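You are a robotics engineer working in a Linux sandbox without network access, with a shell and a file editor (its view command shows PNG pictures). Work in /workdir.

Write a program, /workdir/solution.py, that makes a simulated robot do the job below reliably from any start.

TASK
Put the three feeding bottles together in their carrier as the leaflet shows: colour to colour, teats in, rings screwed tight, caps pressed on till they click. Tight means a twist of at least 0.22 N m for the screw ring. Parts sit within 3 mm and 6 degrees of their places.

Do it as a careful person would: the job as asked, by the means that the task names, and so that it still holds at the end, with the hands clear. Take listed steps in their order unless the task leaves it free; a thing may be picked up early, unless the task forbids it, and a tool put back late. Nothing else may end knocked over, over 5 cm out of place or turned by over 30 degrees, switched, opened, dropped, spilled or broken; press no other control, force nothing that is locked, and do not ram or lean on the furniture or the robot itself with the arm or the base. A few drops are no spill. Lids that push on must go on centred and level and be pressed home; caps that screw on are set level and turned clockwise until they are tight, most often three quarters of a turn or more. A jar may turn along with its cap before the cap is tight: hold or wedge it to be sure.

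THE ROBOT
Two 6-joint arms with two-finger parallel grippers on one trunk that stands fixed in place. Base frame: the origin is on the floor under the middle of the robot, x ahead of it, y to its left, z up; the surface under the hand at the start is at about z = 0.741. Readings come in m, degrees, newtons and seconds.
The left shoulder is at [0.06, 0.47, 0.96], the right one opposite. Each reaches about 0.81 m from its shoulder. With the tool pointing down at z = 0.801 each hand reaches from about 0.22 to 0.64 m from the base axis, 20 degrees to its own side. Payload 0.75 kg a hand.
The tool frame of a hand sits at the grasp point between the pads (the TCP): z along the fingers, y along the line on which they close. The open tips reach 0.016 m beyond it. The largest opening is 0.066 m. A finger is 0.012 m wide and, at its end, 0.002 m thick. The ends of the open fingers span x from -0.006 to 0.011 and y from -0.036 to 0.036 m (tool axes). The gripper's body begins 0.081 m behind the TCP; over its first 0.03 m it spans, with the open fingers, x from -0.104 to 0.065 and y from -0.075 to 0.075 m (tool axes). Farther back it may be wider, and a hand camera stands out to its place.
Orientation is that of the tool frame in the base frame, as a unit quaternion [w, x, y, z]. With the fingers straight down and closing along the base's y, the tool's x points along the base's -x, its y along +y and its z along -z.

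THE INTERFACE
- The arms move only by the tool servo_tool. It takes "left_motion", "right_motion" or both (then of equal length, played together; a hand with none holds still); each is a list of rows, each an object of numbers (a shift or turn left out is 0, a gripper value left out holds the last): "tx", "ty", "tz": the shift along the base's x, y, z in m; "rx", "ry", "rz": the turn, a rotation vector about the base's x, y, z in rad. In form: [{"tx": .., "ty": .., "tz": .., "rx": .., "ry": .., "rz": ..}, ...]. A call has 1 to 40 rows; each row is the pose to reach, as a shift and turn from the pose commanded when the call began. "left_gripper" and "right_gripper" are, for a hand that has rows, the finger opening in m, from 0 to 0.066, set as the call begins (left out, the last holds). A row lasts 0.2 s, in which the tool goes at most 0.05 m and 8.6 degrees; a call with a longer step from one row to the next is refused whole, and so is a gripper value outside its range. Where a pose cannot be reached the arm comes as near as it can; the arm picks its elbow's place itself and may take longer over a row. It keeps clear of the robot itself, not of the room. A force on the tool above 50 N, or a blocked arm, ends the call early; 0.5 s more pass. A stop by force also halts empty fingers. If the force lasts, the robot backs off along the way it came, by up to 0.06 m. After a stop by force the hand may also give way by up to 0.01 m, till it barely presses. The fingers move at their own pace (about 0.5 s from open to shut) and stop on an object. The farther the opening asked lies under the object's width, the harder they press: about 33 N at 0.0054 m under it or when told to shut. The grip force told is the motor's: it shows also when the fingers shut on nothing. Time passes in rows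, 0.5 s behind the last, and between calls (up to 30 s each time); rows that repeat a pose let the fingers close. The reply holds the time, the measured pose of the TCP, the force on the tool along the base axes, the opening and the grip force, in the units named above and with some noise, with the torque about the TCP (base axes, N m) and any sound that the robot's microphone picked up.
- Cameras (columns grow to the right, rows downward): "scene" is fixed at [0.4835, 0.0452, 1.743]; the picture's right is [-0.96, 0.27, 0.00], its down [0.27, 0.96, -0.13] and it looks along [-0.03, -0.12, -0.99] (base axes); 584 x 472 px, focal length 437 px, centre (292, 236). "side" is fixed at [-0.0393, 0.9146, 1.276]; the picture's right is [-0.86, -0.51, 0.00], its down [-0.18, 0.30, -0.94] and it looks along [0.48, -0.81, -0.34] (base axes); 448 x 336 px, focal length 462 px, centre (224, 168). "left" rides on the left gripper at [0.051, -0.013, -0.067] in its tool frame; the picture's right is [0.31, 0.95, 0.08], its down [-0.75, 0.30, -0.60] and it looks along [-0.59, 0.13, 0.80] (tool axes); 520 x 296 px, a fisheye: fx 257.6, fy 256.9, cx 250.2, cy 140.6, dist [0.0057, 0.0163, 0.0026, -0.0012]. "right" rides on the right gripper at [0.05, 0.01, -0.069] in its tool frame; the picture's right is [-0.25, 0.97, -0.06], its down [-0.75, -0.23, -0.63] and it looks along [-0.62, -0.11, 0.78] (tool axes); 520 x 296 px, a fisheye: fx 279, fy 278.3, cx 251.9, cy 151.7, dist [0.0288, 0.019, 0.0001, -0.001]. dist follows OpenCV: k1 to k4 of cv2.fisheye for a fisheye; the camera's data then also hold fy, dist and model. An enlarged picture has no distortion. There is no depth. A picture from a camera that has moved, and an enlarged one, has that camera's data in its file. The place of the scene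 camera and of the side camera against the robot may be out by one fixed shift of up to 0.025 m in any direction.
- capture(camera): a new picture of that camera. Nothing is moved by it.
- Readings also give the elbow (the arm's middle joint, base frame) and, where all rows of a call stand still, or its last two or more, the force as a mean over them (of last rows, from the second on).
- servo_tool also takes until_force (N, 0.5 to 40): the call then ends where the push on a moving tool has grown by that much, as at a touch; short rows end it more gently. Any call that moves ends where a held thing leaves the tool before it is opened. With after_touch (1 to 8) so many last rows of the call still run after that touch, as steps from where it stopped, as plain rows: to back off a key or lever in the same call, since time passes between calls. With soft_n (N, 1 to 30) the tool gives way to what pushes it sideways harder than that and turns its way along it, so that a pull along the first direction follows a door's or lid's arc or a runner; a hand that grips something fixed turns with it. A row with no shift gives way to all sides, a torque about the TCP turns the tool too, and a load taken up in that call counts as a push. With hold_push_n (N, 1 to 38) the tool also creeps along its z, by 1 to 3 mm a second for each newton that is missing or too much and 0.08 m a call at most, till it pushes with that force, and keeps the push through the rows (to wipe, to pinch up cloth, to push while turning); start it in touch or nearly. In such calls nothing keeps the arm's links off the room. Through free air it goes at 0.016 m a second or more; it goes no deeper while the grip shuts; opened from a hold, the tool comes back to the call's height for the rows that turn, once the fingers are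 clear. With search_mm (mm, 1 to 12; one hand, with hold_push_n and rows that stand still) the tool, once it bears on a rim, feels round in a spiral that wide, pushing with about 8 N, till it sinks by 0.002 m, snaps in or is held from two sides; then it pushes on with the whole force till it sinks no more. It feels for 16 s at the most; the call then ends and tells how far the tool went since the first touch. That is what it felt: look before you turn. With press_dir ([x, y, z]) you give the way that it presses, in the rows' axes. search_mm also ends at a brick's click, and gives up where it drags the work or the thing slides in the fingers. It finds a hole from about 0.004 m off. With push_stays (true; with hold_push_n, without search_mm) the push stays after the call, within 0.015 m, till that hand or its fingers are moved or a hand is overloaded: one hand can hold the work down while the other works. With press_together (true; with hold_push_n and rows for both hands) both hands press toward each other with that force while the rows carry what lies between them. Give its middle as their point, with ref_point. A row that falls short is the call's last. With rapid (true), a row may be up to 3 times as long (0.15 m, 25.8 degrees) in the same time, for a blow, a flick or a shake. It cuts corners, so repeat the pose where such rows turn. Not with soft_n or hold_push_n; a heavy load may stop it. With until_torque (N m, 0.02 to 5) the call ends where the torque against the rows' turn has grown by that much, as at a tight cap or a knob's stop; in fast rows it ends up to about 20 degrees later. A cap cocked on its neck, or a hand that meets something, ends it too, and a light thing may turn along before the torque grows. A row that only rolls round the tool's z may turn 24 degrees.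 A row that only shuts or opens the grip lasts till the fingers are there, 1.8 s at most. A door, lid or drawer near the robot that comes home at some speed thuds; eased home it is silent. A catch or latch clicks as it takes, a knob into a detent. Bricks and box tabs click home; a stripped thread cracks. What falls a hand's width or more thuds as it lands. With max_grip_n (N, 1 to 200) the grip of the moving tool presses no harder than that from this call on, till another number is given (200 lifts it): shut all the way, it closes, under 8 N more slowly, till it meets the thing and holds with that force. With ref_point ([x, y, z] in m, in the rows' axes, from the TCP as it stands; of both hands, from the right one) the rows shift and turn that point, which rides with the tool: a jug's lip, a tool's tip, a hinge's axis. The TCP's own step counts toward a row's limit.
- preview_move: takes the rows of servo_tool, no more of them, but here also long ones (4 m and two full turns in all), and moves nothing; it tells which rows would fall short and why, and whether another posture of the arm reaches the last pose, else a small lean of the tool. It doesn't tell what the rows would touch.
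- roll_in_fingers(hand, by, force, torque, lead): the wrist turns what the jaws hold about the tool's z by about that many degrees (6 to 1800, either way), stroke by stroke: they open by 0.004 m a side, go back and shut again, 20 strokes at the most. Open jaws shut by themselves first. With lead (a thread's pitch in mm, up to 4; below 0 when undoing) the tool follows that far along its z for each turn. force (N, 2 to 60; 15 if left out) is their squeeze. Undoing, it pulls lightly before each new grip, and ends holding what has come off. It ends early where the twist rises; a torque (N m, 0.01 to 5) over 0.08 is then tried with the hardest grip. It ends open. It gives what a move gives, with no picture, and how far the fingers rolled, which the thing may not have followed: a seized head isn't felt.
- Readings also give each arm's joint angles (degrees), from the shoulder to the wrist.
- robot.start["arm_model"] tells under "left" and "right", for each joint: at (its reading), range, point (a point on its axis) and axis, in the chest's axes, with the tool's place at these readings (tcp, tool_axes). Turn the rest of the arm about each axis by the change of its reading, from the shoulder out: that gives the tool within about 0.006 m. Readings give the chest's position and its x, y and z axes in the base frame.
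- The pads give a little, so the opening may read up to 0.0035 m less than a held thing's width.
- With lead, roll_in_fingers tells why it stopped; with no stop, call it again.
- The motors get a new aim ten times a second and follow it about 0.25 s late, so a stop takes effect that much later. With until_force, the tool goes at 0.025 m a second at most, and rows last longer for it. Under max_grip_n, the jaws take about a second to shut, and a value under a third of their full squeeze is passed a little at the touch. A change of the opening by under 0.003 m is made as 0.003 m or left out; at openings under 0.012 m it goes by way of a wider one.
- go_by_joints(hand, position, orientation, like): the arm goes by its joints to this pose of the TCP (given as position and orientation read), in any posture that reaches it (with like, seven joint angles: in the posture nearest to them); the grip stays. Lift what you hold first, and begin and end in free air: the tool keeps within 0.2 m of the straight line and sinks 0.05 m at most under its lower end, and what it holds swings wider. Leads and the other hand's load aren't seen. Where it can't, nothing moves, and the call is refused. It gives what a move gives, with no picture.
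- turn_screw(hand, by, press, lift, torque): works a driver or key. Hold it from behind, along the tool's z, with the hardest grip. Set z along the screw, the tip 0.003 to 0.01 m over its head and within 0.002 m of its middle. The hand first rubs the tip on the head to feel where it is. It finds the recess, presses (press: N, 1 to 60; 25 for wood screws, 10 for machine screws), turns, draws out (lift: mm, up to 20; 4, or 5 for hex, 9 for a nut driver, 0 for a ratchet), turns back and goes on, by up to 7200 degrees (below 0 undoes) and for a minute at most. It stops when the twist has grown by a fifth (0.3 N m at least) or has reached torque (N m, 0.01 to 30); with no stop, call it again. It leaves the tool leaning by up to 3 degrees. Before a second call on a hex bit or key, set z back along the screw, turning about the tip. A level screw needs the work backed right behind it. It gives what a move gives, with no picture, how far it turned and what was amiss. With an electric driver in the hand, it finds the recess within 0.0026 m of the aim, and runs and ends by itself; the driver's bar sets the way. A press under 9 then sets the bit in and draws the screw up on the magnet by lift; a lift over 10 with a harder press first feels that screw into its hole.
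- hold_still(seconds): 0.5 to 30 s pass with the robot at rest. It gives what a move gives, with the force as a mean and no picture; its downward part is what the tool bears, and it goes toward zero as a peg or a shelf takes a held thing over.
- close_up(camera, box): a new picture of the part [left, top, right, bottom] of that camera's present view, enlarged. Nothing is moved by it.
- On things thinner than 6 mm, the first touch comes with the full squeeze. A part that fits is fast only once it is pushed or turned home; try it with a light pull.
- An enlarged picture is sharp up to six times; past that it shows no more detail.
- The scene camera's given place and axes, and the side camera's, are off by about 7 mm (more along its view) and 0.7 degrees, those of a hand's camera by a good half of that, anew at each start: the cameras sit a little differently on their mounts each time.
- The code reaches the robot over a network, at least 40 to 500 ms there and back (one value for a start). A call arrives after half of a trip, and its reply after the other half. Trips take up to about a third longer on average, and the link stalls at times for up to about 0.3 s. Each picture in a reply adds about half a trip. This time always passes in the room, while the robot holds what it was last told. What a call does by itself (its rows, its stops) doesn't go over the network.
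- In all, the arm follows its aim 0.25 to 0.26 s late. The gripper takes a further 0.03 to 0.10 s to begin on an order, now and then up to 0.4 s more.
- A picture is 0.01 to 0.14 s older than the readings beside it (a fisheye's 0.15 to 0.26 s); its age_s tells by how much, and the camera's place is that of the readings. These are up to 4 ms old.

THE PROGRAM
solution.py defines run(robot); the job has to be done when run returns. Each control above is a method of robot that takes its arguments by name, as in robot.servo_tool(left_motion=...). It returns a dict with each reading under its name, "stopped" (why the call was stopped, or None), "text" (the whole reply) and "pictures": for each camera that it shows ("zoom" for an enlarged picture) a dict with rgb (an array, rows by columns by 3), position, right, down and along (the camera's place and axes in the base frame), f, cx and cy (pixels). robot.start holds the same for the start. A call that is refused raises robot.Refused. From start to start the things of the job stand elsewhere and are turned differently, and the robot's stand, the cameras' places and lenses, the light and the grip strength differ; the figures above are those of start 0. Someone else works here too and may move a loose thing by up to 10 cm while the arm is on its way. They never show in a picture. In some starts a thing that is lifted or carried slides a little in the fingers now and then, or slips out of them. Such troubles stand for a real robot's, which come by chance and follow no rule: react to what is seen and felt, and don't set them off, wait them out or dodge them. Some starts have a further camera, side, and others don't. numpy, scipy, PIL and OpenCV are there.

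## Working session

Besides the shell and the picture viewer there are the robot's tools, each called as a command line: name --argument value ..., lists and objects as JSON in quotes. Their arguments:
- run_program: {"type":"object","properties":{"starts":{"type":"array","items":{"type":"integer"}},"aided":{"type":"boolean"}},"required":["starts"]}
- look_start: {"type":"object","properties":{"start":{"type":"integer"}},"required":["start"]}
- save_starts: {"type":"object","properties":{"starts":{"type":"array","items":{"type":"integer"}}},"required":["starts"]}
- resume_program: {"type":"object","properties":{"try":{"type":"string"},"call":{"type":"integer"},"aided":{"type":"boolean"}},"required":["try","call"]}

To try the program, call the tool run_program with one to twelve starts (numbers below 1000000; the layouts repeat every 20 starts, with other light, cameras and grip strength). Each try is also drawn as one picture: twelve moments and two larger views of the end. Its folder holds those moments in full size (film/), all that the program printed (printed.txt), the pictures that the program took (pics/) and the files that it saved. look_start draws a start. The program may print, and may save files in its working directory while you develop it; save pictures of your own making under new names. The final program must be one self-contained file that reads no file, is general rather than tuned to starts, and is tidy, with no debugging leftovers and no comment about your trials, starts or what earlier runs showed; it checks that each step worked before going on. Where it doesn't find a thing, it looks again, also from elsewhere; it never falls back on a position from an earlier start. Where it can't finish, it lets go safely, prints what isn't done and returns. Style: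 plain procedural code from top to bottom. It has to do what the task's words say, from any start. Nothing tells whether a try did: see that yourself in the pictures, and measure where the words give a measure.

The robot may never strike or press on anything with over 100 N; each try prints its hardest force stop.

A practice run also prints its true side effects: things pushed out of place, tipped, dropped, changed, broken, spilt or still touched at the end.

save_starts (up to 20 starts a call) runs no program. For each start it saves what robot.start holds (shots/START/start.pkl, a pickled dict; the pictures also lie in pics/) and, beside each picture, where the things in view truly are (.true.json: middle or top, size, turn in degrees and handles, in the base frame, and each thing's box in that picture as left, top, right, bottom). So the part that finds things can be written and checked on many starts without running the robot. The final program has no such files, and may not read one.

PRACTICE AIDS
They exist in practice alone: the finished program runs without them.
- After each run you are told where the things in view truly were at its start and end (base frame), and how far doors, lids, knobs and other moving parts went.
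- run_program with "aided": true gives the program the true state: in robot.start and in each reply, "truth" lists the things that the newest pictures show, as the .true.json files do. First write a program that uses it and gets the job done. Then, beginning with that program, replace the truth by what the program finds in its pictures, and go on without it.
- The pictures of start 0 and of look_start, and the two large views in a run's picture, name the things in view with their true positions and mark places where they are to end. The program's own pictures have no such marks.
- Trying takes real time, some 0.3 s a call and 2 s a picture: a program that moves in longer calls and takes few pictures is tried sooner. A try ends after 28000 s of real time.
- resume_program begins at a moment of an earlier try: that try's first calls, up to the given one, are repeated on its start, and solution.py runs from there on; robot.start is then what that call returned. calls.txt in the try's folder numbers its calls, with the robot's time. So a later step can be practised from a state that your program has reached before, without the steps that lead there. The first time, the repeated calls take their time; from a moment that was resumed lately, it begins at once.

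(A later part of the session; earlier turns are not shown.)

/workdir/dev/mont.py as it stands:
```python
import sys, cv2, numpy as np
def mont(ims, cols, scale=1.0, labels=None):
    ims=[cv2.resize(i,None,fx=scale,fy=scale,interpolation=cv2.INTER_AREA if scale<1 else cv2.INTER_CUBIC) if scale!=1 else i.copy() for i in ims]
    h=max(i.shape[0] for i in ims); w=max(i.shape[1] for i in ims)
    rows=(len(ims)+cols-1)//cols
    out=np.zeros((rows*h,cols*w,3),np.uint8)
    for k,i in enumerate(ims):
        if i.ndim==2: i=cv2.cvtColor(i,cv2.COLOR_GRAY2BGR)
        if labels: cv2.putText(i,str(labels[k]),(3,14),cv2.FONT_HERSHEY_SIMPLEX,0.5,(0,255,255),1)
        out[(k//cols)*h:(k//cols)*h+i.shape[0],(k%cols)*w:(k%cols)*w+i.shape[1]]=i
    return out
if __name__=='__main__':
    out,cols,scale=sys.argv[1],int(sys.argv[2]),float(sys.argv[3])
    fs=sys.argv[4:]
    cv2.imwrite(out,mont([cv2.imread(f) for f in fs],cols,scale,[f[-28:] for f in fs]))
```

View /workdir/v/a.png

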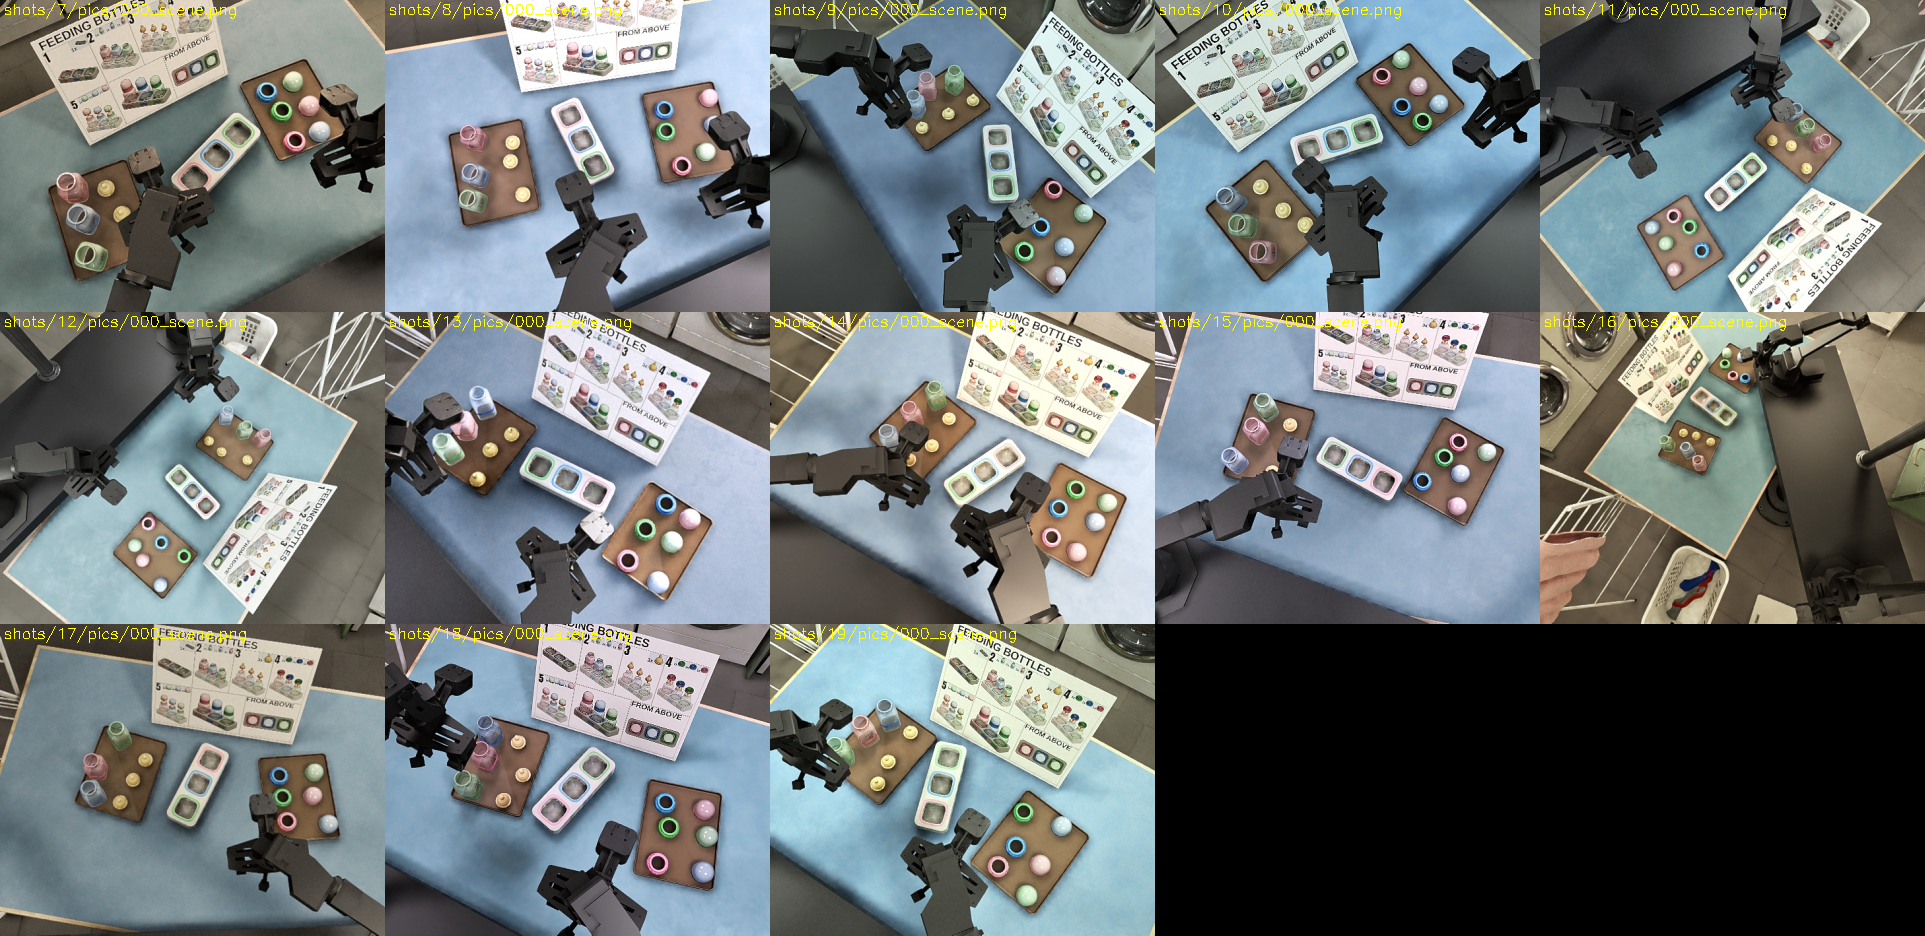

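```bash
cd /workdir; cat > solution.py <<'E'
import numpy as np, pickle, time, os, sys
def run(robot):
    print(os.getcwd(), sys.version, os.cpu_count(), [a for a in dir(robot) if not a.startswith('_')])
    print(robot.start.get('truth'))
    for cam,box in [('side',[85,90,225,215]),('side',[105,200,235,300]),('side',[230,150,330,215]),('side',[200,180,280,240]),('side',[170,215,245,290]),
                    ('scene',[20,140,200,390]),('scene',[210,180,320,290]),('scene',[220,310,350,420]),('scene',[180,95,290,185])]:
        t=time.time()
        r=robot.close_up(camera=cam,box=box)
        print(time.time()-t,r.keys(),r['text'],{k:(v if k!='rgb' else v.shape) for k,v in r['pictures']['zoom'].items()})
    t=time.time()
    r=robot.capture(camera='left'); print(time.time()-t,r.keys(),r['text'],r['pictures'].keys())
    t=time.time()
    r=robot.close_up(camera='left',box=[200,90,360,260]); print(time.time()-t,r['text'],{k:(v if k!='rgb' else v.shape) for k,v in r['pictures']['zoom'].items()})
    t=time.time()
    r=robot.servo_tool(left_motion=[{'tx':0.02*i,'ty':0.02*i,'tz':-0.02*i} for i in range(1,7)]); print(time.time()-t,r.keys(),r['text'],r['pictures'].keys())
    print(r.get('truth'))
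    t=time.time()
    r=robot.preview_move(left_motion=[{'tx':0.1*i} for i in range(1,7)]); print(time.time()-t,r.keys(),r['text'])
    t=time.time()
    r=robot.hold_still(seconds=5); print(time.time()-t,r.keys(),r['text'])
E
```

```text
(no output)
```

run_program --starts '[0]' --aided true

```text
start 0: the program ran to its end; ended at 14 s after 14 calls; force stops 0; side effects: none; picture: runs/002_start0/film.png
truly, at the start (base frame, m): bottle carrier middle [0.491, -0.104, 0.758], turned 100.0 degrees; feeding bottle middle [0.442, 0.231, 0.791], turned -113.0 degrees; bottle teat middle [0.444, 0.133, 0.765], turned -44.0 degrees; feeding bottle middle [0.611, 0.227, 0.791], turned 16.0 degrees; bottle teat middle [0.539, 0.132, 0.765], turned -121.0 degrees; feeding bottle middle [0.531, 0.218, 0.791], turned -9.0 degrees; bottle teat middle [0.61, 0.152, 0.765], turned 26.0 degrees; screw ring middle [0.416, -0.263, 0.755], turned 132.0 degrees; teat cap middle [0.459, -0.381, 0.763], turned 7.0 degrees; screw ring middle [0.577, -0.342, 0.755], turned -103.0 degrees; teat cap middle [0.565, -0.402, 0.763], turned 146.0 degrees; screw ring middle [0.485, -0.295, 0.755], turned 117.0 degrees; teat cap middle [0.391, -0.347, 0.763], turned 66.0 degrees; ring drying tray middle [0.488, -0.348, 0.747], turned -107.0 degrees; bottle drying tray middle [0.524, 0.169, 0.747], turned -87.0 degrees; leaflet middle [0.794, -0.117, 0.874], turned -92.0 degrees
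truly, at the end (base frame, m): bottle carrier middle [0.491, -0.104, 0.758], turned 100.0 degrees; feeding bottle middle [0.442, 0.231, 0.791], turned -113.0 degrees; bottle teat middle [0.444, 0.133, 0.765], turned -44.0 degrees; feeding bottle middle [0.611, 0.227, 0.791], turned 16.0 degrees; bottle teat middle [0.539, 0.132, 0.765], turned -121.0 degrees; feeding bottle middle [0.531, 0.218, 0.791], turned -9.0 degrees; bottle teat middle [0.61, 0.152, 0.765], turned 26.0 degrees; screw ring middle [0.416, -0.263, 0.755], turned 132.0 degrees; teat cap middle [0.459, -0.381, 0.763], turned 7.0 degrees; screw ring middle [0.577, -0.342, 0.755], turned -103.0 degrees; teat cap middle [0.565, -0.402, 0.763], turned 146.0 degrees; screw ring middle [0.485, -0.295, 0.755], turned 117.0 degrees; teat cap middle [0.391, -0.347, 0.763], turned 66.0 degrees; bottle drying tray middle [0.524, 0.169, 0.747], turned -87.0 degrees; ring drying tray middle [0.488, -0.348, 0.747], turned -107.0 degrees; leaflet middle [0.794, -0.117, 0.874], turned -92.0 degrees
, {'name': 'screw ring', 'centre': [0.577, -0.342, 0.755], 'size': [0.049, 0.049, 0.02], 'yaw': -103.0, 'tilt': 0, 'foot_top_z': [0.745, 0.765]}, {'name': 'teat cap', 'centre': [0.565, -0.402, 0.763], 'size': [0.047, 0.047, 0.036], 'yaw': 146.0, 'tilt': 0, 'foot_top_z': [0.745, 0.781]}, {'name': 'screw ring', 'centre': [0.485, -0.295, 0.755], 'size': [0.049, 0.049, 0.02], 'yaw': 117.0, 'tilt': 0, 'foot_top_z': [0.745, 0.765]}, {'name': 'teat cap', 'centre': [0.391, -0.347, 0.763], 'size': [0.047, 0.047, 0.036], 'yaw': 66.0, 'tilt': 0, 'foot_top_z': [0.745, 0.781]}, {'name': 'bottle drying tray', 'centre': [0.524, 0.169, 0.747], 'size': [0.206, 0.253, 0.011], 'yaw': -87.0, 'tilt': 0, 'foot_top_z': [0.741, 0.752]}, {'name':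 'ring drying tray', 'centre': [0.488, -0.348, 0.747], 'size': [0.206, 0.253, 0.011], 'yaw': -107.0, 'tilt': 0, 'foot_top_z': [0.741, 0.752]}, {'name': 'leaflet', 'centre': [0.794, -0.117, 0.874], 'size': [0.42, 0.193, 0.265], 'yaw': -92.0, 'tilt': 0, 'foot_top_z': [0.741, 1.006]}]
0.3199448585510254 dict_keys(['stopped', 'text', 'left hand would fall short', 'truth', 'pictures']) left hand would fall short: row 2, 3, 4, 5, 6 (row 2: the arm is stretched; short by 0.035 m and 0.0 degrees; no clear posture reaches the last pose from here)
3.6766767501831055 dict_keys(['stopped', 'text', 't', 'left_position', 'left_orientation', 'left_wrist_force', 'left_mean force', 'left_torque', 'left_finger_gap', 'left_grip_force', 'left_joint angles', 'left_elbow', 'right_position', 'right_orientation', 'right_wrist_force', 'right_mean force', 'right_torque', 'right_finger_gap', 'right_grip_force', 'right_joint angles', 'right_elbow', 'chest position', 'chest axes', 'truth', 'pictures']) t: 13.4
left_position: [0.4016, 0.1842, 0.9319]
left_orientation: [-0.002, 0.001, 1.0, 0.0]
left_wrist_force: [1.5, -0.7, 2.8]
left_mean force: [1.03, -0.79, 2.71]
left_torque: [0.14, 0.05, 0.02]
left_finger_gap: 0.066
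left_grip_force: 0.1
left_joint angles: [39.9, 20.2, 0.0, 87.1, 0.1, 72.9, 39.7]
left_elbow: [0.1831, 0.368, 1.2211]
right_position: [0.428, -0.2833, 0.9852]
right_orientation: [-0.009, -0.002, 1.0, -0.004]
right_wrist_force: [-1.7, 0.2, -1.3]
right_mean force: [-1.13, -0.52, -0.51]
right_torque: [0.05, -0.08, 0.04]
right_finger_gap: 0.066
right_grip_force: 0.1
right_joint angles: [26.9, 12.3, 0.0, 88.4, 0.0, 80.5, 26.6]
right_elbow: [0.1689, -0.415, 1.2409]
chest position: [-0.0, 0.0, 0.96]
chest axes: [[1.0, 0.0, 0.0], [0.0, 1.0, 0.0], [0.0, 0.0, 1.0]]
```

```bash
cd /workdir; ls -R runs | head -70; cut -c1-900 runs/002_start0/printed.txt | head -60; cat runs/002_start0/calls.txt
```

```text
runs:
002_start0

runs/002_start0:
calls.txt
film
film.png
pics
printed.txt
solution.py

runs/002_start0/film:
00_0s.png
01_0s.png
02_5s.png
03_5s.png
04_5s.png
05_5s.png
06_13s.png
07_13s.png
08_13s.png
09_13s.png
10_14s.png
11_14s.png

runs/002_start0/pics:
000_left.json
000_left.png
000_right.json
000_right.png
000_scene.json
000_scene.png
000_side.json
000_side.png
001_zoom.json
001_zoom.png
002_zoom.json
002_zoom.png
003_zoom.json
003_zoom.png
004_zoom.json
004_zoom.png
005_zoom.json
005_zoom.png
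006_zoom.json
006_zoom.png
007_zoom.json
007_zoom.png
008_zoom.json
008_zoom.png
009_zoom.json
009_zoom.png
010_left.json
010_left.png
011_zoom.json
011_zoom.png
/workdir/runs/002_start0 3.13.15 (main, Aug  5 2026, 12:25:43) [GCC 15.3.0] 2 ['Refused', 'start']
[{'name': 'bottle carrier', 'centre': [0.491, -0.104, 0.758], 'size': [0.229, 0.082, 0.034], 'yaw': 100.0, 'tilt': 0, 'foot_top_z': [0.741, 0.775]}, {'name': 'feeding bottle', 'centre': [0.442, 0.231, 0.791], 'size': [0.05, 0.05, 0.093], 'yaw': -113.0, 'tilt': 0, 'foot_top_z': [0.745, 0.837]}, {'name': 'bottle teat', 'centre': [0.444, 0.133, 0.765], 'size': [0.038, 0.037, 0.04], 'yaw': -44.0, 'tilt': 0, 'foot_top_z': [0.745, 0.785]}, {'name': 'feeding bottle', 'centre': [0.611, 0.227, 0.791], 'size': [0.05, 0.05, 0.093], 'yaw': 16.0, 'tilt': 0, 'foot_top_z': [0.745, 0.837]}, {'name': 'bottle teat', 'centre': [0.539, 0.132, 0.765], 'size': [0.038, 0.037, 0.04], 'yaw': -121.0, 'tilt': 0, 'foot_top_z': [0.745, 0.785]}, {'name': 'feeding bottle', 'centre': [0.531, 0.218, 0.791], 'size': [0.05, 0.05, 0.093], 'yaw': -9.0, 'tilt': 0, 'foot_top_z': [0.745, 0.837]}, {'name': 'bottle teat', 'centr
0.6202943325042725 dict_keys(['stopped', 'text', '2.69 times; it has an f, cx and cy of its own', 'truth', 'pictures']) 2.69 times; it has an f, cx and cy of its own {'position': array([-0.0393,  0.9146,  1.276 ]), 'right': array([-0.86  , -0.5102,  0.    ]), 'down': array([-0.1756,  0.296 , -0.9389]), 'along': array([ 0.479 , -0.8075, -0.3442]), 'f': 1240.7, 'cx': 409.5, 'cy': 209.7, 'age_s': 0.021, 'rgb': (336, 448, 3)}
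0.6586198806762695 dict_keys(['stopped', 'text', '3.36 times; it has an f, cx and cy of its own', 'truth', 'pictures']) 3.36 times; it has an f, cx and cy of its own {'position': array([-0.0393,  0.9146,  1.276 ]), 'right': array([-0.86  , -0.5102,  0.    ]), 'down': array([-0.1756,  0.296 , -0.9389]), 'along': array([ 0.479 , -0.8075, -0.3442]), 'f': 1550.9, 'cx': 405.4, 'cy': -107.5, 'age_s': 0.035, 'rgb': (336, 448, 3)}
0.5584328174591064 dict_keys(['stopped', 'text', '4.48 times; it has an f, cx and cy of its own', 'truth', 'pictures']) 4.48 times; it has an f, cx and cy of its own {'position': array([-0.0393,  0.9146,  1.276 ]), 'right': array([-0.86  , -0.5102,  0.    ]), 'down': array([-0.1756,  0.296 , -0.9389]), 'along': array([ 0.479 , -0.8075, -0.3442]), 'f': 2067.9, 'cx': -26.9, 'cy': 103.0, 'age_s': 0.026, 'rgb': (336, 448, 3)}
0.6402349472045898 dict_keys(['stopped', 'text', '5.60 times; it has an f, cx and cy of its own', 'truth', 'pictures']) 5.60 times; it has an f, cx and cy of its own {'position': array([-0.0393,  0.9146,  1.276 ]), 'right': array([-0.86  , -0.5102,  0.    ]), 'down': array([-0.1756,  0.296 , -0.9389]), 'along': array([ 0.479 , -0.8075, -0.3442]), 'f': 2584.8, 'cx': 134.4, 'cy': -67.2, 'age_s': 0.034, 'rgb': (336, 448, 3)}
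0.5938339233398438 dict_keys(['stopped', 'text', '4.48 times; it has an f, cx and cy of its own', 'truth', 'pictures']) 4.48 times; it has an f, cx and cy of its own {'position': array([-0.0393,  0.9146,  1.276 ]), 'right': array([-0.86  , -0.5102,  0.    ]), 'down': array([-0.1756,  0.296 , -0.9389]), 'along': array([ 0.479 , -0.8075, -0.3442]), 'f': 2067.9, 'cx': 297.9, 'cy': -210.6, 'age_s': 0.048, 'rgb': (336, 448, 3)}
0.7290973663330078 dict_keys(['stopped', 'text', '1.89 times; it has an f, cx and cy of its own', 'truth', 'pictures']) 1.89 times; it has an f, cx and cy of its own {'position': array([0.4835, 0.0452, 1.743 ]), 'right': array([-0.9632,  0.2688,  0.    ]), 'down': array([ 0.2666,  0.9554, -0.1269]), 'along': array([-0.0341, -0.1222, -0.9919]), 'f': 825.5, 'cx': 551.3, 'cy': 181.2, 'age_s': 0.014, 'rgb': (472, 584, 3)}
0.6711056232452393 dict_keys(['stopped', 'text', '4.29 times; it has an f, cx and cy of its own', 'truth', 'pictures']) 4.29 times; it has an f, cx and cy of its own {'position': array([0.4835, 0.0452, 1.743 ]), 'right': array([-0.9632,  0.2688,  0.    ]), 'down': array([ 0.2666,  0.9554, -0.1269]), 'along': array([-0.0341, -0.1222, -0.9919]), 'f': 1876.1, 'cx': 407.9, 'cy': 240.3, 'age_s': 0.022, 'rgb': (472, 584, 3)}
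0.7416918277740479 dict_keys(['stopped', 'text', '4.29 times; it has an f, cx and cy of its own', 'truth', 'pictures']) 4.29 times; it has an f, cx and cy of its own {'position': array([0.4835, 0.0452, 1.743 ]), 'right': array([-0.9632,  0.2688,  0.    ]), 'down': array([ 0.2666,  0.9554, -0.1269]), 'along': array([-0.0341, -0.1222, -0.9919]), 'f': 1876.1, 'cx': 322.0, 'cy': -317.5, 'age_s': 0.026, 'rgb': (472, 584, 3)}
0.6672341823577881 dict_keys(['stopped', 'text', '5.24 times; it has an f, cx and cy of its own', 'truth', 'pictures']) 5.24 times; it has an f, cx and cy of its own {'position': array([0.4835, 0.0452, 1.743 ]), 'right': array([-0.9632,  0.2688,  0.    ]), 'down': array([ 0.2666,  0.9554, -0.1269]), 'along': array([-0.0341, -0.1222, -0.9919]), 'f': 2293.0, 'cx': 590.9, 'cy': 739.5, 'age_s': 0.017, 'rgb': (472, 584, 3)}
1.0290884971618652 dict_keys(['stopped', 'text', 'taken', 'truth', 'pictures']) taken dict_keys(['left'])
0.9118378162384033 2.70 times; it has an f, cx and cy of its own {'position': array([0.2304, 0.0495, 1.1127]), 'right': array([-0.3083,  0.9493, -0.0617]), 'down': array([0.753 , 0.2832, 0.5939]), 'along': array([ 0.5812,  0.1366, -0.8022]), 'f': 696.2, 'cx': 163.1, 'cy': 147.5, 'age_s': 0.212, 'rgb': (520, 520, 3)}
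1.8253812789916992 dict_keys(['stopped', 'text', 't', 'left_position', 'left_orientation', 'left_wrist_force', 'left_torque', 'left_finger_gap', 'left_grip_force', 'left_joint angles', 'left_elbow', 'right_position', 'right_orientation', 'right_wrist_force', 'right_torque', 'right_finger_gap', 'right_grip_force', 'right_joint angles', 'right_elbow', "left joints allow a turn about the tool's z of", 'chest position', 'chest axes', 'truth', 'pictures']) t: 7.3
left_position: [0.4015, 0.1843, 0.932]
left_orientation: [-0.002, 0.001, 1.0, 0.001]
left_wrist_force: [0.5, -0.5, 1.8]
left_torque: [0.11, 0.05, 0.03]
left_finger_gap: 0.066
left_grip_force: 0.0
left_joint angles: [39.9, 20.2, 0.0, 87.0, 0.1, 73.0, 39.7]
left_elbow: [0.1818, 0.368, 1.221]
right_position: [0.428, -0.2833, 0.9852]
right_orientation: [-0.009, -0.002, 1.0, -0.004]
right_wrist_force: [-1.3, -0.5, -0.3]
right_torque: [0.04, -0.08, 0.03]
right_finger_gap: 0.066
right_grip_force: 0.1
right_joint angles: [26.9, 12.3, 0.0, 88.4, 0.0, 80.5, 26.6]
right_elbow: [0.1689, -0.415, 1.2409]
left joints allow a turn about the tool's z of: [210.0, -130.0]
chest position: [-0.0, 0.0, 0.96]
chest axes: [[1.0, 0.0, 0.0], [0.0, 1.0, 0.0], [0.0, 0.0, 1.0]] dict_keys([])
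[{'name': 'bottle carrier', 'centre': [0.491, -0.104, 0.758], 'size': [0.229, 0.082, 0.034], 'yaw': 100.0, 'tilt': 0, 'foot_top_z': [0.741, 0.775]}, {'name': 'feeding bottle', 'centre': [0.442, 0.231, 0.791], 'size': [0.05, 0.05, 0.093], 'yaw': -113.0, 'tilt': 0, 'foot_top_z': [0.745, 0.837]}, {'name': 'bottle teat', 'centre': [0.444, 0.133, 0.765], 'size': [0.038, 0.037, 0.04], 'yaw': -44.0, 'tilt': 0, 'foot_top_z': [0.745, 0.785]}, {'name': 'feeding bottle', 'centre': [0.611, 0.227, 0.791], 'size': [0.05, 0.05, 0.093], 'yaw': 16.0, 'tilt': 0, 'foot_top_z': [0.745, 0.837]}, {'name': 'bottle teat', 'centre': [0.539, 0.132, 0.765], 'size': [0.038, 0.037, 0.04], 'yaw': -121.0, 'tilt': 0, 'foot_top_z': [0.745, 0.785]}, {'name': 'feeding bottle', 'centre': [0.531, 0.218, 0.791], 'size': [0.05, 0.05, 0.093], 'yaw': -9.0, 'tilt': 0, 'foot_top_z': [0.745, 0.837]}, {'name': 'bottle teat', 'centr
0.3199448585510254 dict_keys(['stopped', 'text', 'left hand would fall short', 'truth', 'pictures']) left hand would fall short: row 2, 3, 4, 5, 6 (row 2: the arm is stretched; short by 0.035 m and 0.0 degrees; no clear posture reaches the last pose from here)
3.6766767501831055 dict_keys(['stopped', 'text', 't', 'left_position', 'left_orientation', 'left_wrist_force', 'left_mean force', 'left_torque', 'left_finger_gap', 'left_grip_force', 'left_joint angles', 'left_elbow', 'right_position', 'right_orientation', 'right_wrist_force', 'right_mean force', 'right_torque', 'right_finger_gap', 'right_grip_force', 'right_joint angles', 'right_elbow', 'chest position', 'chest axes', 'truth', 'pictures']) t: 13.4
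left_position: [0.4016, 0.1842, 0.9319]
left_orientation: [-0.002, 0.001, 1.0, 0.0]
left_wrist_force: [1.5, -0.7, 2.8]
left_mean force: [1.03, -0.79, 2.71]
left_torque: [0.14, 0.05, 0.02]
left_finger_gap: 0.066
left_grip_force: 0.1
left_joint angles: [39.9, 20.2, 0.0, 87.1, 0.1, 72.9, 39.7]
left_elbow: [0.1831, 0.368, 1.2211]
right_position: [0.428, -0.2833, 0.9852]
right_orientation: [-0.009, -0.002, 1.0, -0.004]
right_wrist_force: [-1.7, 0.2, -1.3]
right_mean force: [-1.13, -0.52, -0.51]
right_torque: [0.05, -0.08, 0.04]
right_finger_gap: 0.066
right_grip_force: 0.1
right_joint angles: [26.9, 12.3, 0.0, 88.4, 0.0, 80.5, 26.6]
right_elbow: [0.1689, -0.415, 1.2409]
chest position: [-0.0, 0.0, 0.96]
chest axes: [[1.0, 0.0, 0.0], [0.0, 1.0, 0.0], [0.0, 0.0, 1.0]]
1 0.2 s close_up
2 0.6 s close_up
3 1.1 s close_up
4 1.6 s close_up
5 2.1 s close_up
6 2.6 s close_up
7 3.1 s close_up
8 3.6 s close_up
9 4.1 s close_up
10 4.5 s capture
11 5.0 s close_up
12 7.3 s servo_tool
13 7.6 s preview_move
14 13.4 s hold_still
```

View /workdir/runs/002_start0/film.png

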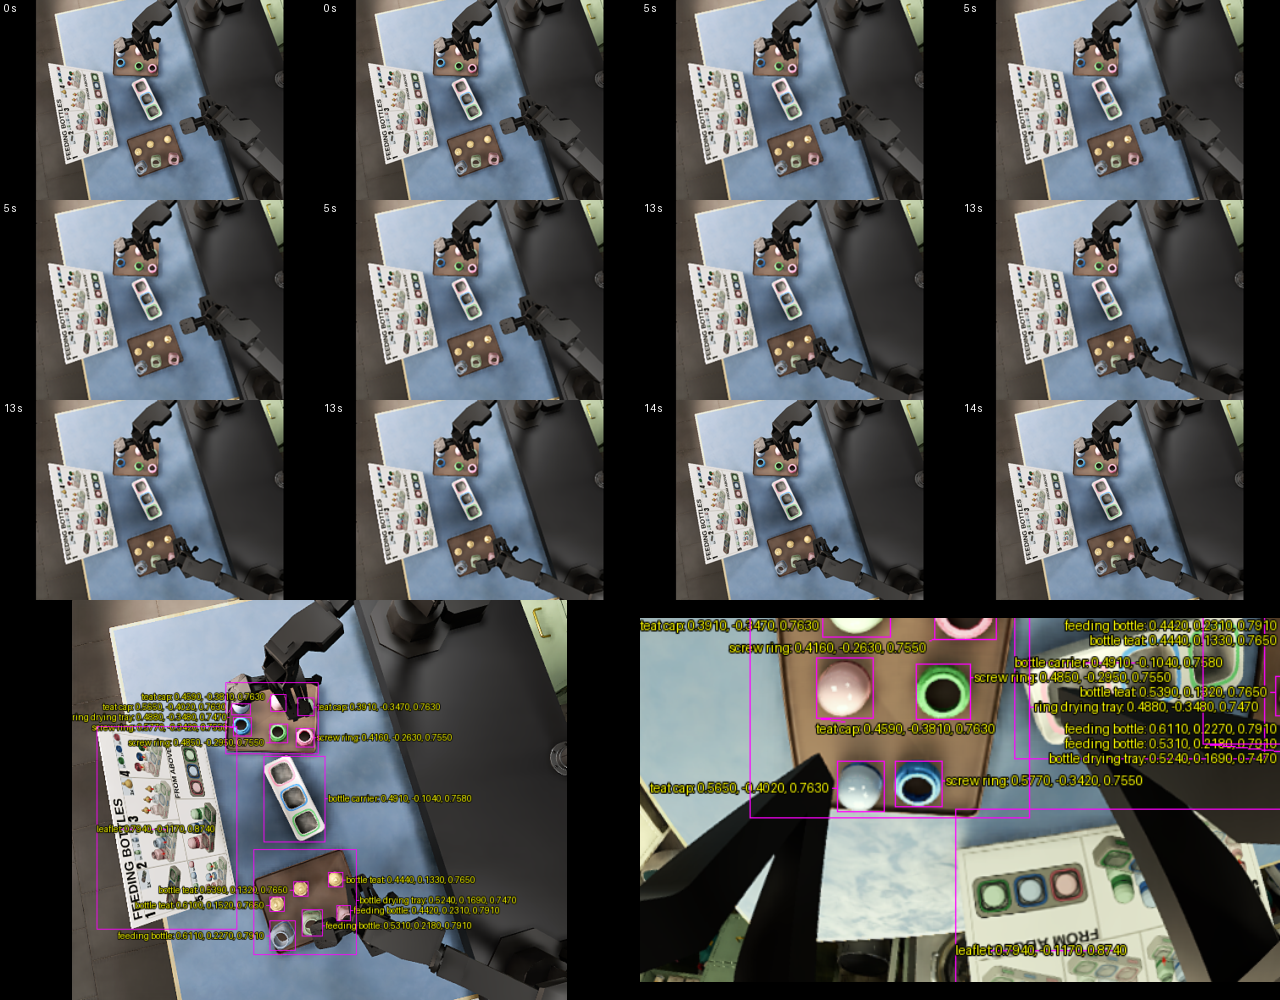

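```bash
cd /workdir; R=runs/002_start0/pics; python3 dev/mont.py v/a.png 3 1.2 $R/00{1,2,3,4,5}_zoom.png;  python3 dev/mont.py v/b.png 3 1 $R/00{6,7,8,9}_zoom.png $R/011_zoom.png $R/010_left.png
```

```text
(no output)
```

View /workdir/v/a.png

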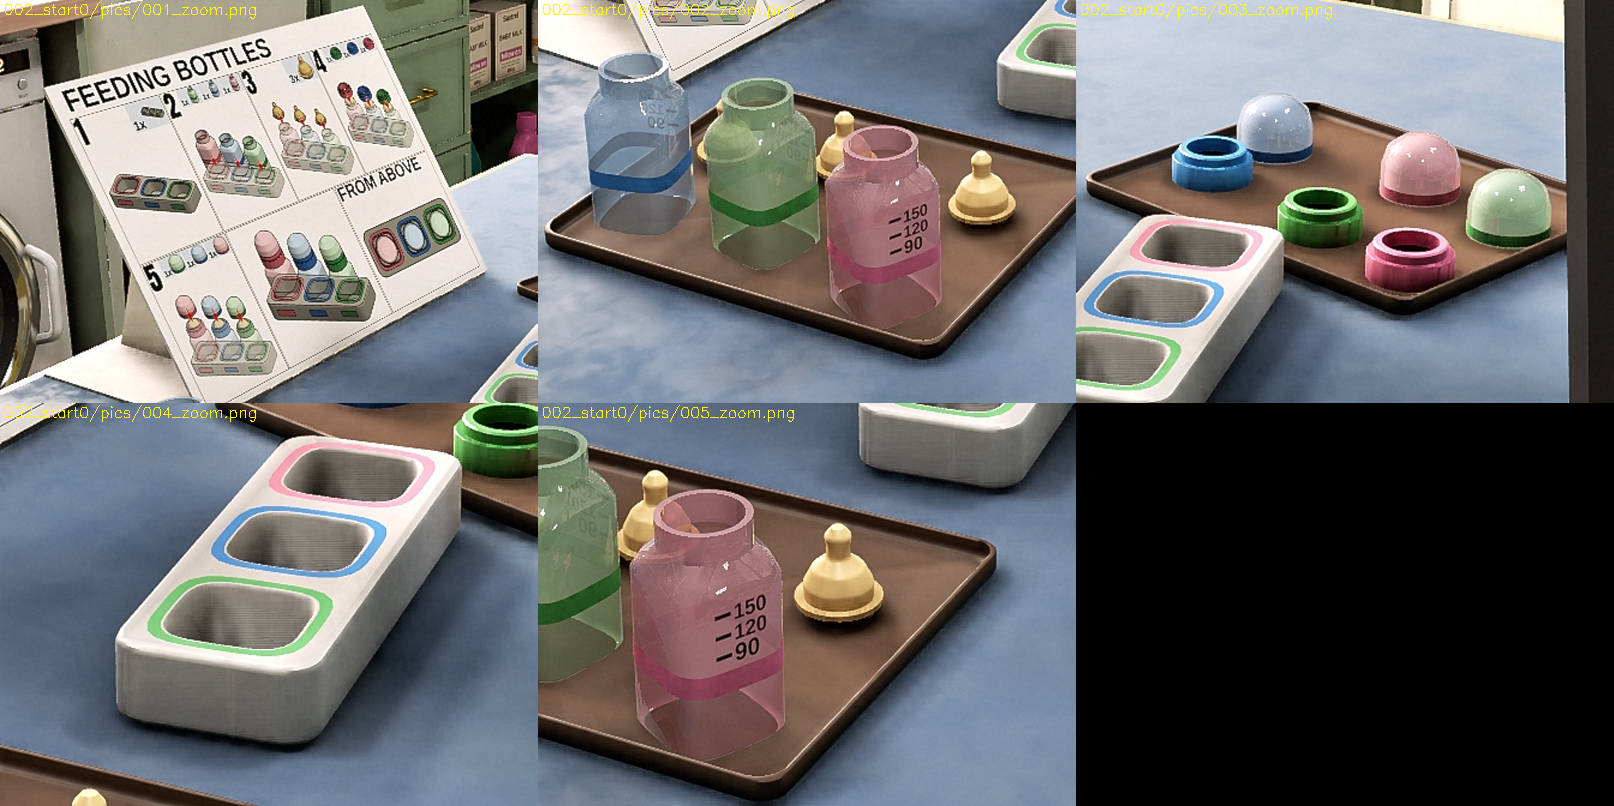

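View /workdir/v/b.png

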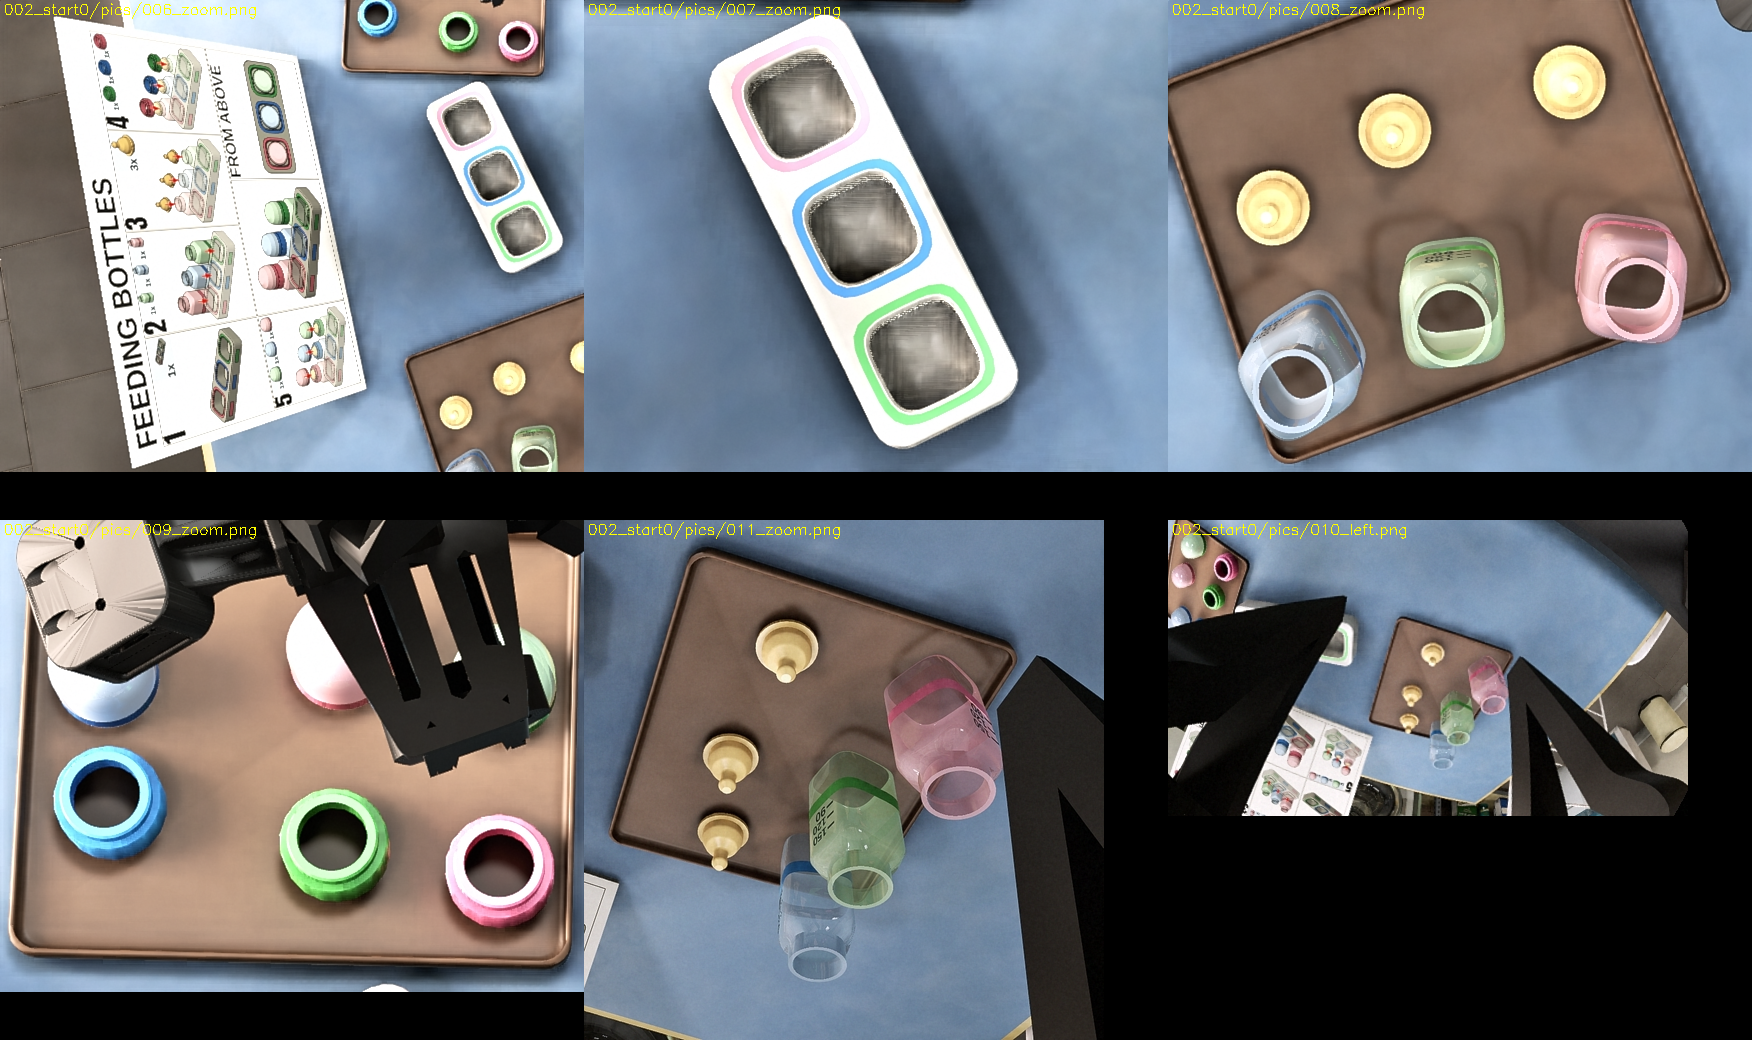

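```bash
cd /workdir; cat > dev/common.py <<'E'
import json,pickle,glob
import numpy as np
def truth(s):
    t={}
    for f in sorted(glob.glob(f'/workdir/shots/{s}/pics/*.true.json')):
        for x in json.load(open(f))['things']:
            if 'size' in x: t[(x['name'],tuple(x['centre']))]=x
    return list(t.values())
def start(s): return pickle.load(open(f'/workdir/shots/{s}/start.pkl','rb'))
E
python3 - <<'E'
import sys; sys.path.insert(0,'dev')
from common import *
np.set_printoptions(precision=2,suppress=True,linewidth=200)
for s in range(20):
    t=truth(s); d=start(s)
    m=d['arm_model']; ch=np.array(d['chest position'])
    L=np.array(m['left']['point'])+ch; R=np.array(m['right']['point'])+ch
    c=[x for x in t if x['name']=='bottle carrier'][0]
    u=np.array([np.cos(np.radians(c['yaw'])),np.sin(np.radians(c['yaw']))])*c['size'][0]*0.32
    P=np.array([c['centre'][:2]+k*u for k in(-1,0,1)])
    g=lambda n:np.array([x['centre'][:2] for x in t if x['name']==n])
    D=lambda A,S:np.linalg.norm(A-S[1,:2],axis=1)
    print(s,L[1],R[1],'tab',c['foot_top_z'][0],'l',np.round([np.linalg.norm(L[3]-L[1]),np.linalg.norm(L[5]-L[3]),np.linalg.norm(m['left']['tcp']+ch-L[5])],3).tolist(),'side' in d['pictures'])
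    print('     pockL',D(P,L),'pockR',D(P,R),'botL',D(g('feeding bottle'),L),'teatL',D(g('bottle teat'),L),'ringR',D(g('screw ring'),R),'capR',D(g('teat cap'),R))
E
```

```text
0 [0.06 0.47 0.96] [ 0.06 -0.47  0.96] tab 0.741 l [0.306, 0.3, 0.2] True
     pockL [0.78 0.72 0.65] pockR [0.53 0.57 0.61] botL [0.45 0.6  0.53] teatL [0.51 0.59 0.64] ringR [0.41 0.53 0.46] capR [0.41 0.51 0.35]
1 [0.06 0.47 0.96] [ 0.06 -0.47  0.96] tab 0.748 l [0.306, 0.3, 0.2] True
     pockL [0.76 0.81 0.86] pockR [0.65 0.6  0.55] botL [0.65 0.56 0.49] teatL [0.58 0.62 0.68] ringR [0.43 0.37 0.48] capR [0.37 0.44 0.32]
2 [0.06 0.47 0.96] [ 0.06 -0.47  0.96] tab 0.745 l [0.306, 0.3, 0.2] True
     pockL [0.69 0.61 0.53] pockR [0.76 0.75 0.75] botL [0.41 0.36 0.5 ] teatL [0.43 0.45 0.55] ringR [0.59 0.52 0.69] capR [0.66 0.56 0.51]
3 [0.06 0.47 0.96] [ 0.06 -0.47  0.96] tab 0.735 l [0.306, 0.3, 0.2] True
     pockL [0.66 0.66 0.68] pockR [0.62 0.7  0.77] botL [0.41 0.52 0.46] teatL [0.47 0.51 0.57] ringR [0.64 0.57 0.47] capR [0.63 0.47 0.56]
4 [0.06 0.47 0.96] [ 0.06 -0.47  0.96] tab 0.736 l [0.306, 0.3, 0.2] True
     pockL [0.76 0.68 0.6 ] pockR [0.72 0.74 0.76] botL [0.58 0.5  0.65] teatL [0.51 0.58 0.65] ringR [0.55 0.46 0.61] capR [0.41 0.58 0.47]
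5 [0.06 0.47 0.96] [ 0.06 -0.47  0.96] tab 0.731 l [0.306, 0.3, 0.2] True
     pockL [0.67 0.74 0.82] pockR [0.68 0.67 0.66] botL [0.54 0.49 0.62] teatL [0.52 0.59 0.65] ringR [0.55 0.4  0.46] capR [0.44 0.51 0.37]
6 [0.06 0.47 0.96] [ 0.06 -0.47  0.96] tab 0.735 l [0.306, 0.3, 0.2] True
     pockL [0.64 0.69 0.75] pockR [0.65 0.7  0.75] botL [0.56 0.48 0.63] teatL [0.53 0.58 0.67] ringR [0.6  0.54 0.44] capR [0.61 0.42 0.49]
7 [0.06 0.47 0.96] [ 0.06 -0.47  0.96] tab 0.748 l [0.306, 0.3, 0.2] True
     pockL [0.58 0.65 0.73] pockR [0.69 0.66 0.63] botL [0.54 0.46 0.37] teatL [0.4  0.47 0.53] ringR [0.49 0.62 0.56] capR [0.51 0.45 0.59]
8 [0.06 0.47 0.96] [ 0.06 -0.47  0.96] tab 0.734 l [0.306, 0.3, 0.2] True
     pockL [0.73 0.68 0.63] pockR [0.78 0.72 0.67] botL [0.65 0.56 0.49] teatL [0.51 0.59 0.65] ringR [0.46 0.58 0.54] capR [0.52 0.46 0.43]
9 [0.06 0.47 0.96] [ 0.06 -0.47  0.96] tab 0.744 l [0.306, 0.3, 0.2] True
     pockL [0.64 0.64 0.66] pockR [0.81 0.73 0.66] botL [0.47 0.42 0.56] teatL [0.42 0.51 0.59] ringR [0.69 0.58 0.5 ] capR [0.48 0.56 0.67]
10 [0.06 0.47 0.96] [ 0.06 -0.47  0.96] tab 0.732 l [0.306, 0.3, 0.2] True
     pockL [0.65 0.66 0.68] pockR [0.81 0.74 0.66] botL [0.43 0.58 0.51] teatL [0.46 0.51 0.59] ringR [0.65 0.57 0.51] capR [0.54 0.48 0.62]
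11 [0.06 0.47 0.96] [ 0.06 -0.47  0.96] tab 0.732 l [0.306, 0.3, 0.2] True
     pockL [0.7  0.63 0.58] pockR [0.64 0.68 0.73] botL [0.51 0.38 0.45] teatL [0.47 0.49 0.58] ringR [0.51 0.66 0.58] capR [0.62 0.47 0.54]
12 [0.06 0.47 0.96] [ 0.06 -0.47  0.96] tab 0.735 l [0.306, 0.3, 0.2] True
     pockL [0.69 0.63 0.58] pockR [0.71 0.67 0.63] botL [0.53 0.38 0.46] teatL [0.44 0.5  0.57] ringR [0.5  0.56 0.65] capR [0.52 0.61 0.47]
13 [0.06 0.47 0.96] [ 0.06 -0.47  0.96] tab 0.75 l [0.306, 0.3, 0.2] True
     pockL [0.69 0.62 0.55] pockR [0.68 0.72 0.76] botL [0.39 0.47 0.32] teatL [0.37 0.42 0.5 ] ringR [0.51 0.68 0.6 ] capR [0.66 0.48 0.59]
14 [0.06 0.47 0.96] [ 0.06 -0.47  0.96] tab 0.748 l [0.306, 0.3, 0.2] True
     pockL [0.78 0.71 0.64] pockR [0.64 0.61 0.58] botL [0.58 0.49 0.67] teatL [0.52 0.59 0.67] ringR [0.42 0.5  0.56] capR [0.39 0.48 0.54]
15 [0.06 0.47 0.96] [ 0.06 -0.47  0.96] tab 0.745 l [0.306, 0.3, 0.2] True
     pockL [0.63 0.59 0.55] pockR [0.64 0.71 0.77] botL [0.45 0.35 0.52] teatL [0.39 0.48 0.52] ringR [0.69 0.6  0.65] capR [0.51 0.6  0.65]
16 [0.06 0.47 0.96] [ 0.06 -0.47  0.96] tab 0.738 l [0.306, 0.3, 0.2] True
     pockL [1.03 0.96 0.88] pockR [0.41 0.36 0.32] botL [0.76 0.85 0.95] teatL [0.82 0.89 0.94] ringR [0.25 0.19 0.32] capR [0.26 0.34]
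17 [0.06 0.47 0.96] [ 0.06 -0.47  0.96] tab 0.749 l [0.306, 0.3, 0.2] True
     pockL [0.78 0.71 0.63] pockR [0.7  0.67 0.65] botL [0.59 0.52 0.7 ] teatL [0.54 0.61 0.68] ringR [0.44 0.56 0.5 ] capR [0.48 0.39 0.54]
18 [0.06 0.47 0.96] [ 0.06 -0.47  0.96] tab 0.745 l [0.306, 0.3, 0.2] True
     pockL [0.53 0.6  0.67] pockR [0.73 0.76 0.8 ] botL [0.47 0.53 0.38] teatL [0.43 0.51 0.56] ringR [0.52 0.66 0.6 ] capR [0.64 0.48 0.57]
19 [0.06 0.47 0.96] [ 0.06 -0.47  0.96] tab 0.736 l [0.306, 0.3, 0.2] True
     pockL [0.62 0.65 0.7 ] pockR [0.62 0.69 0.76] botL [0.53 0.61 0.44] teatL [0.49 0.54 0.64] ringR [0.46 0.51 0.6 ] capR [0.46 0.58 0.39]
```

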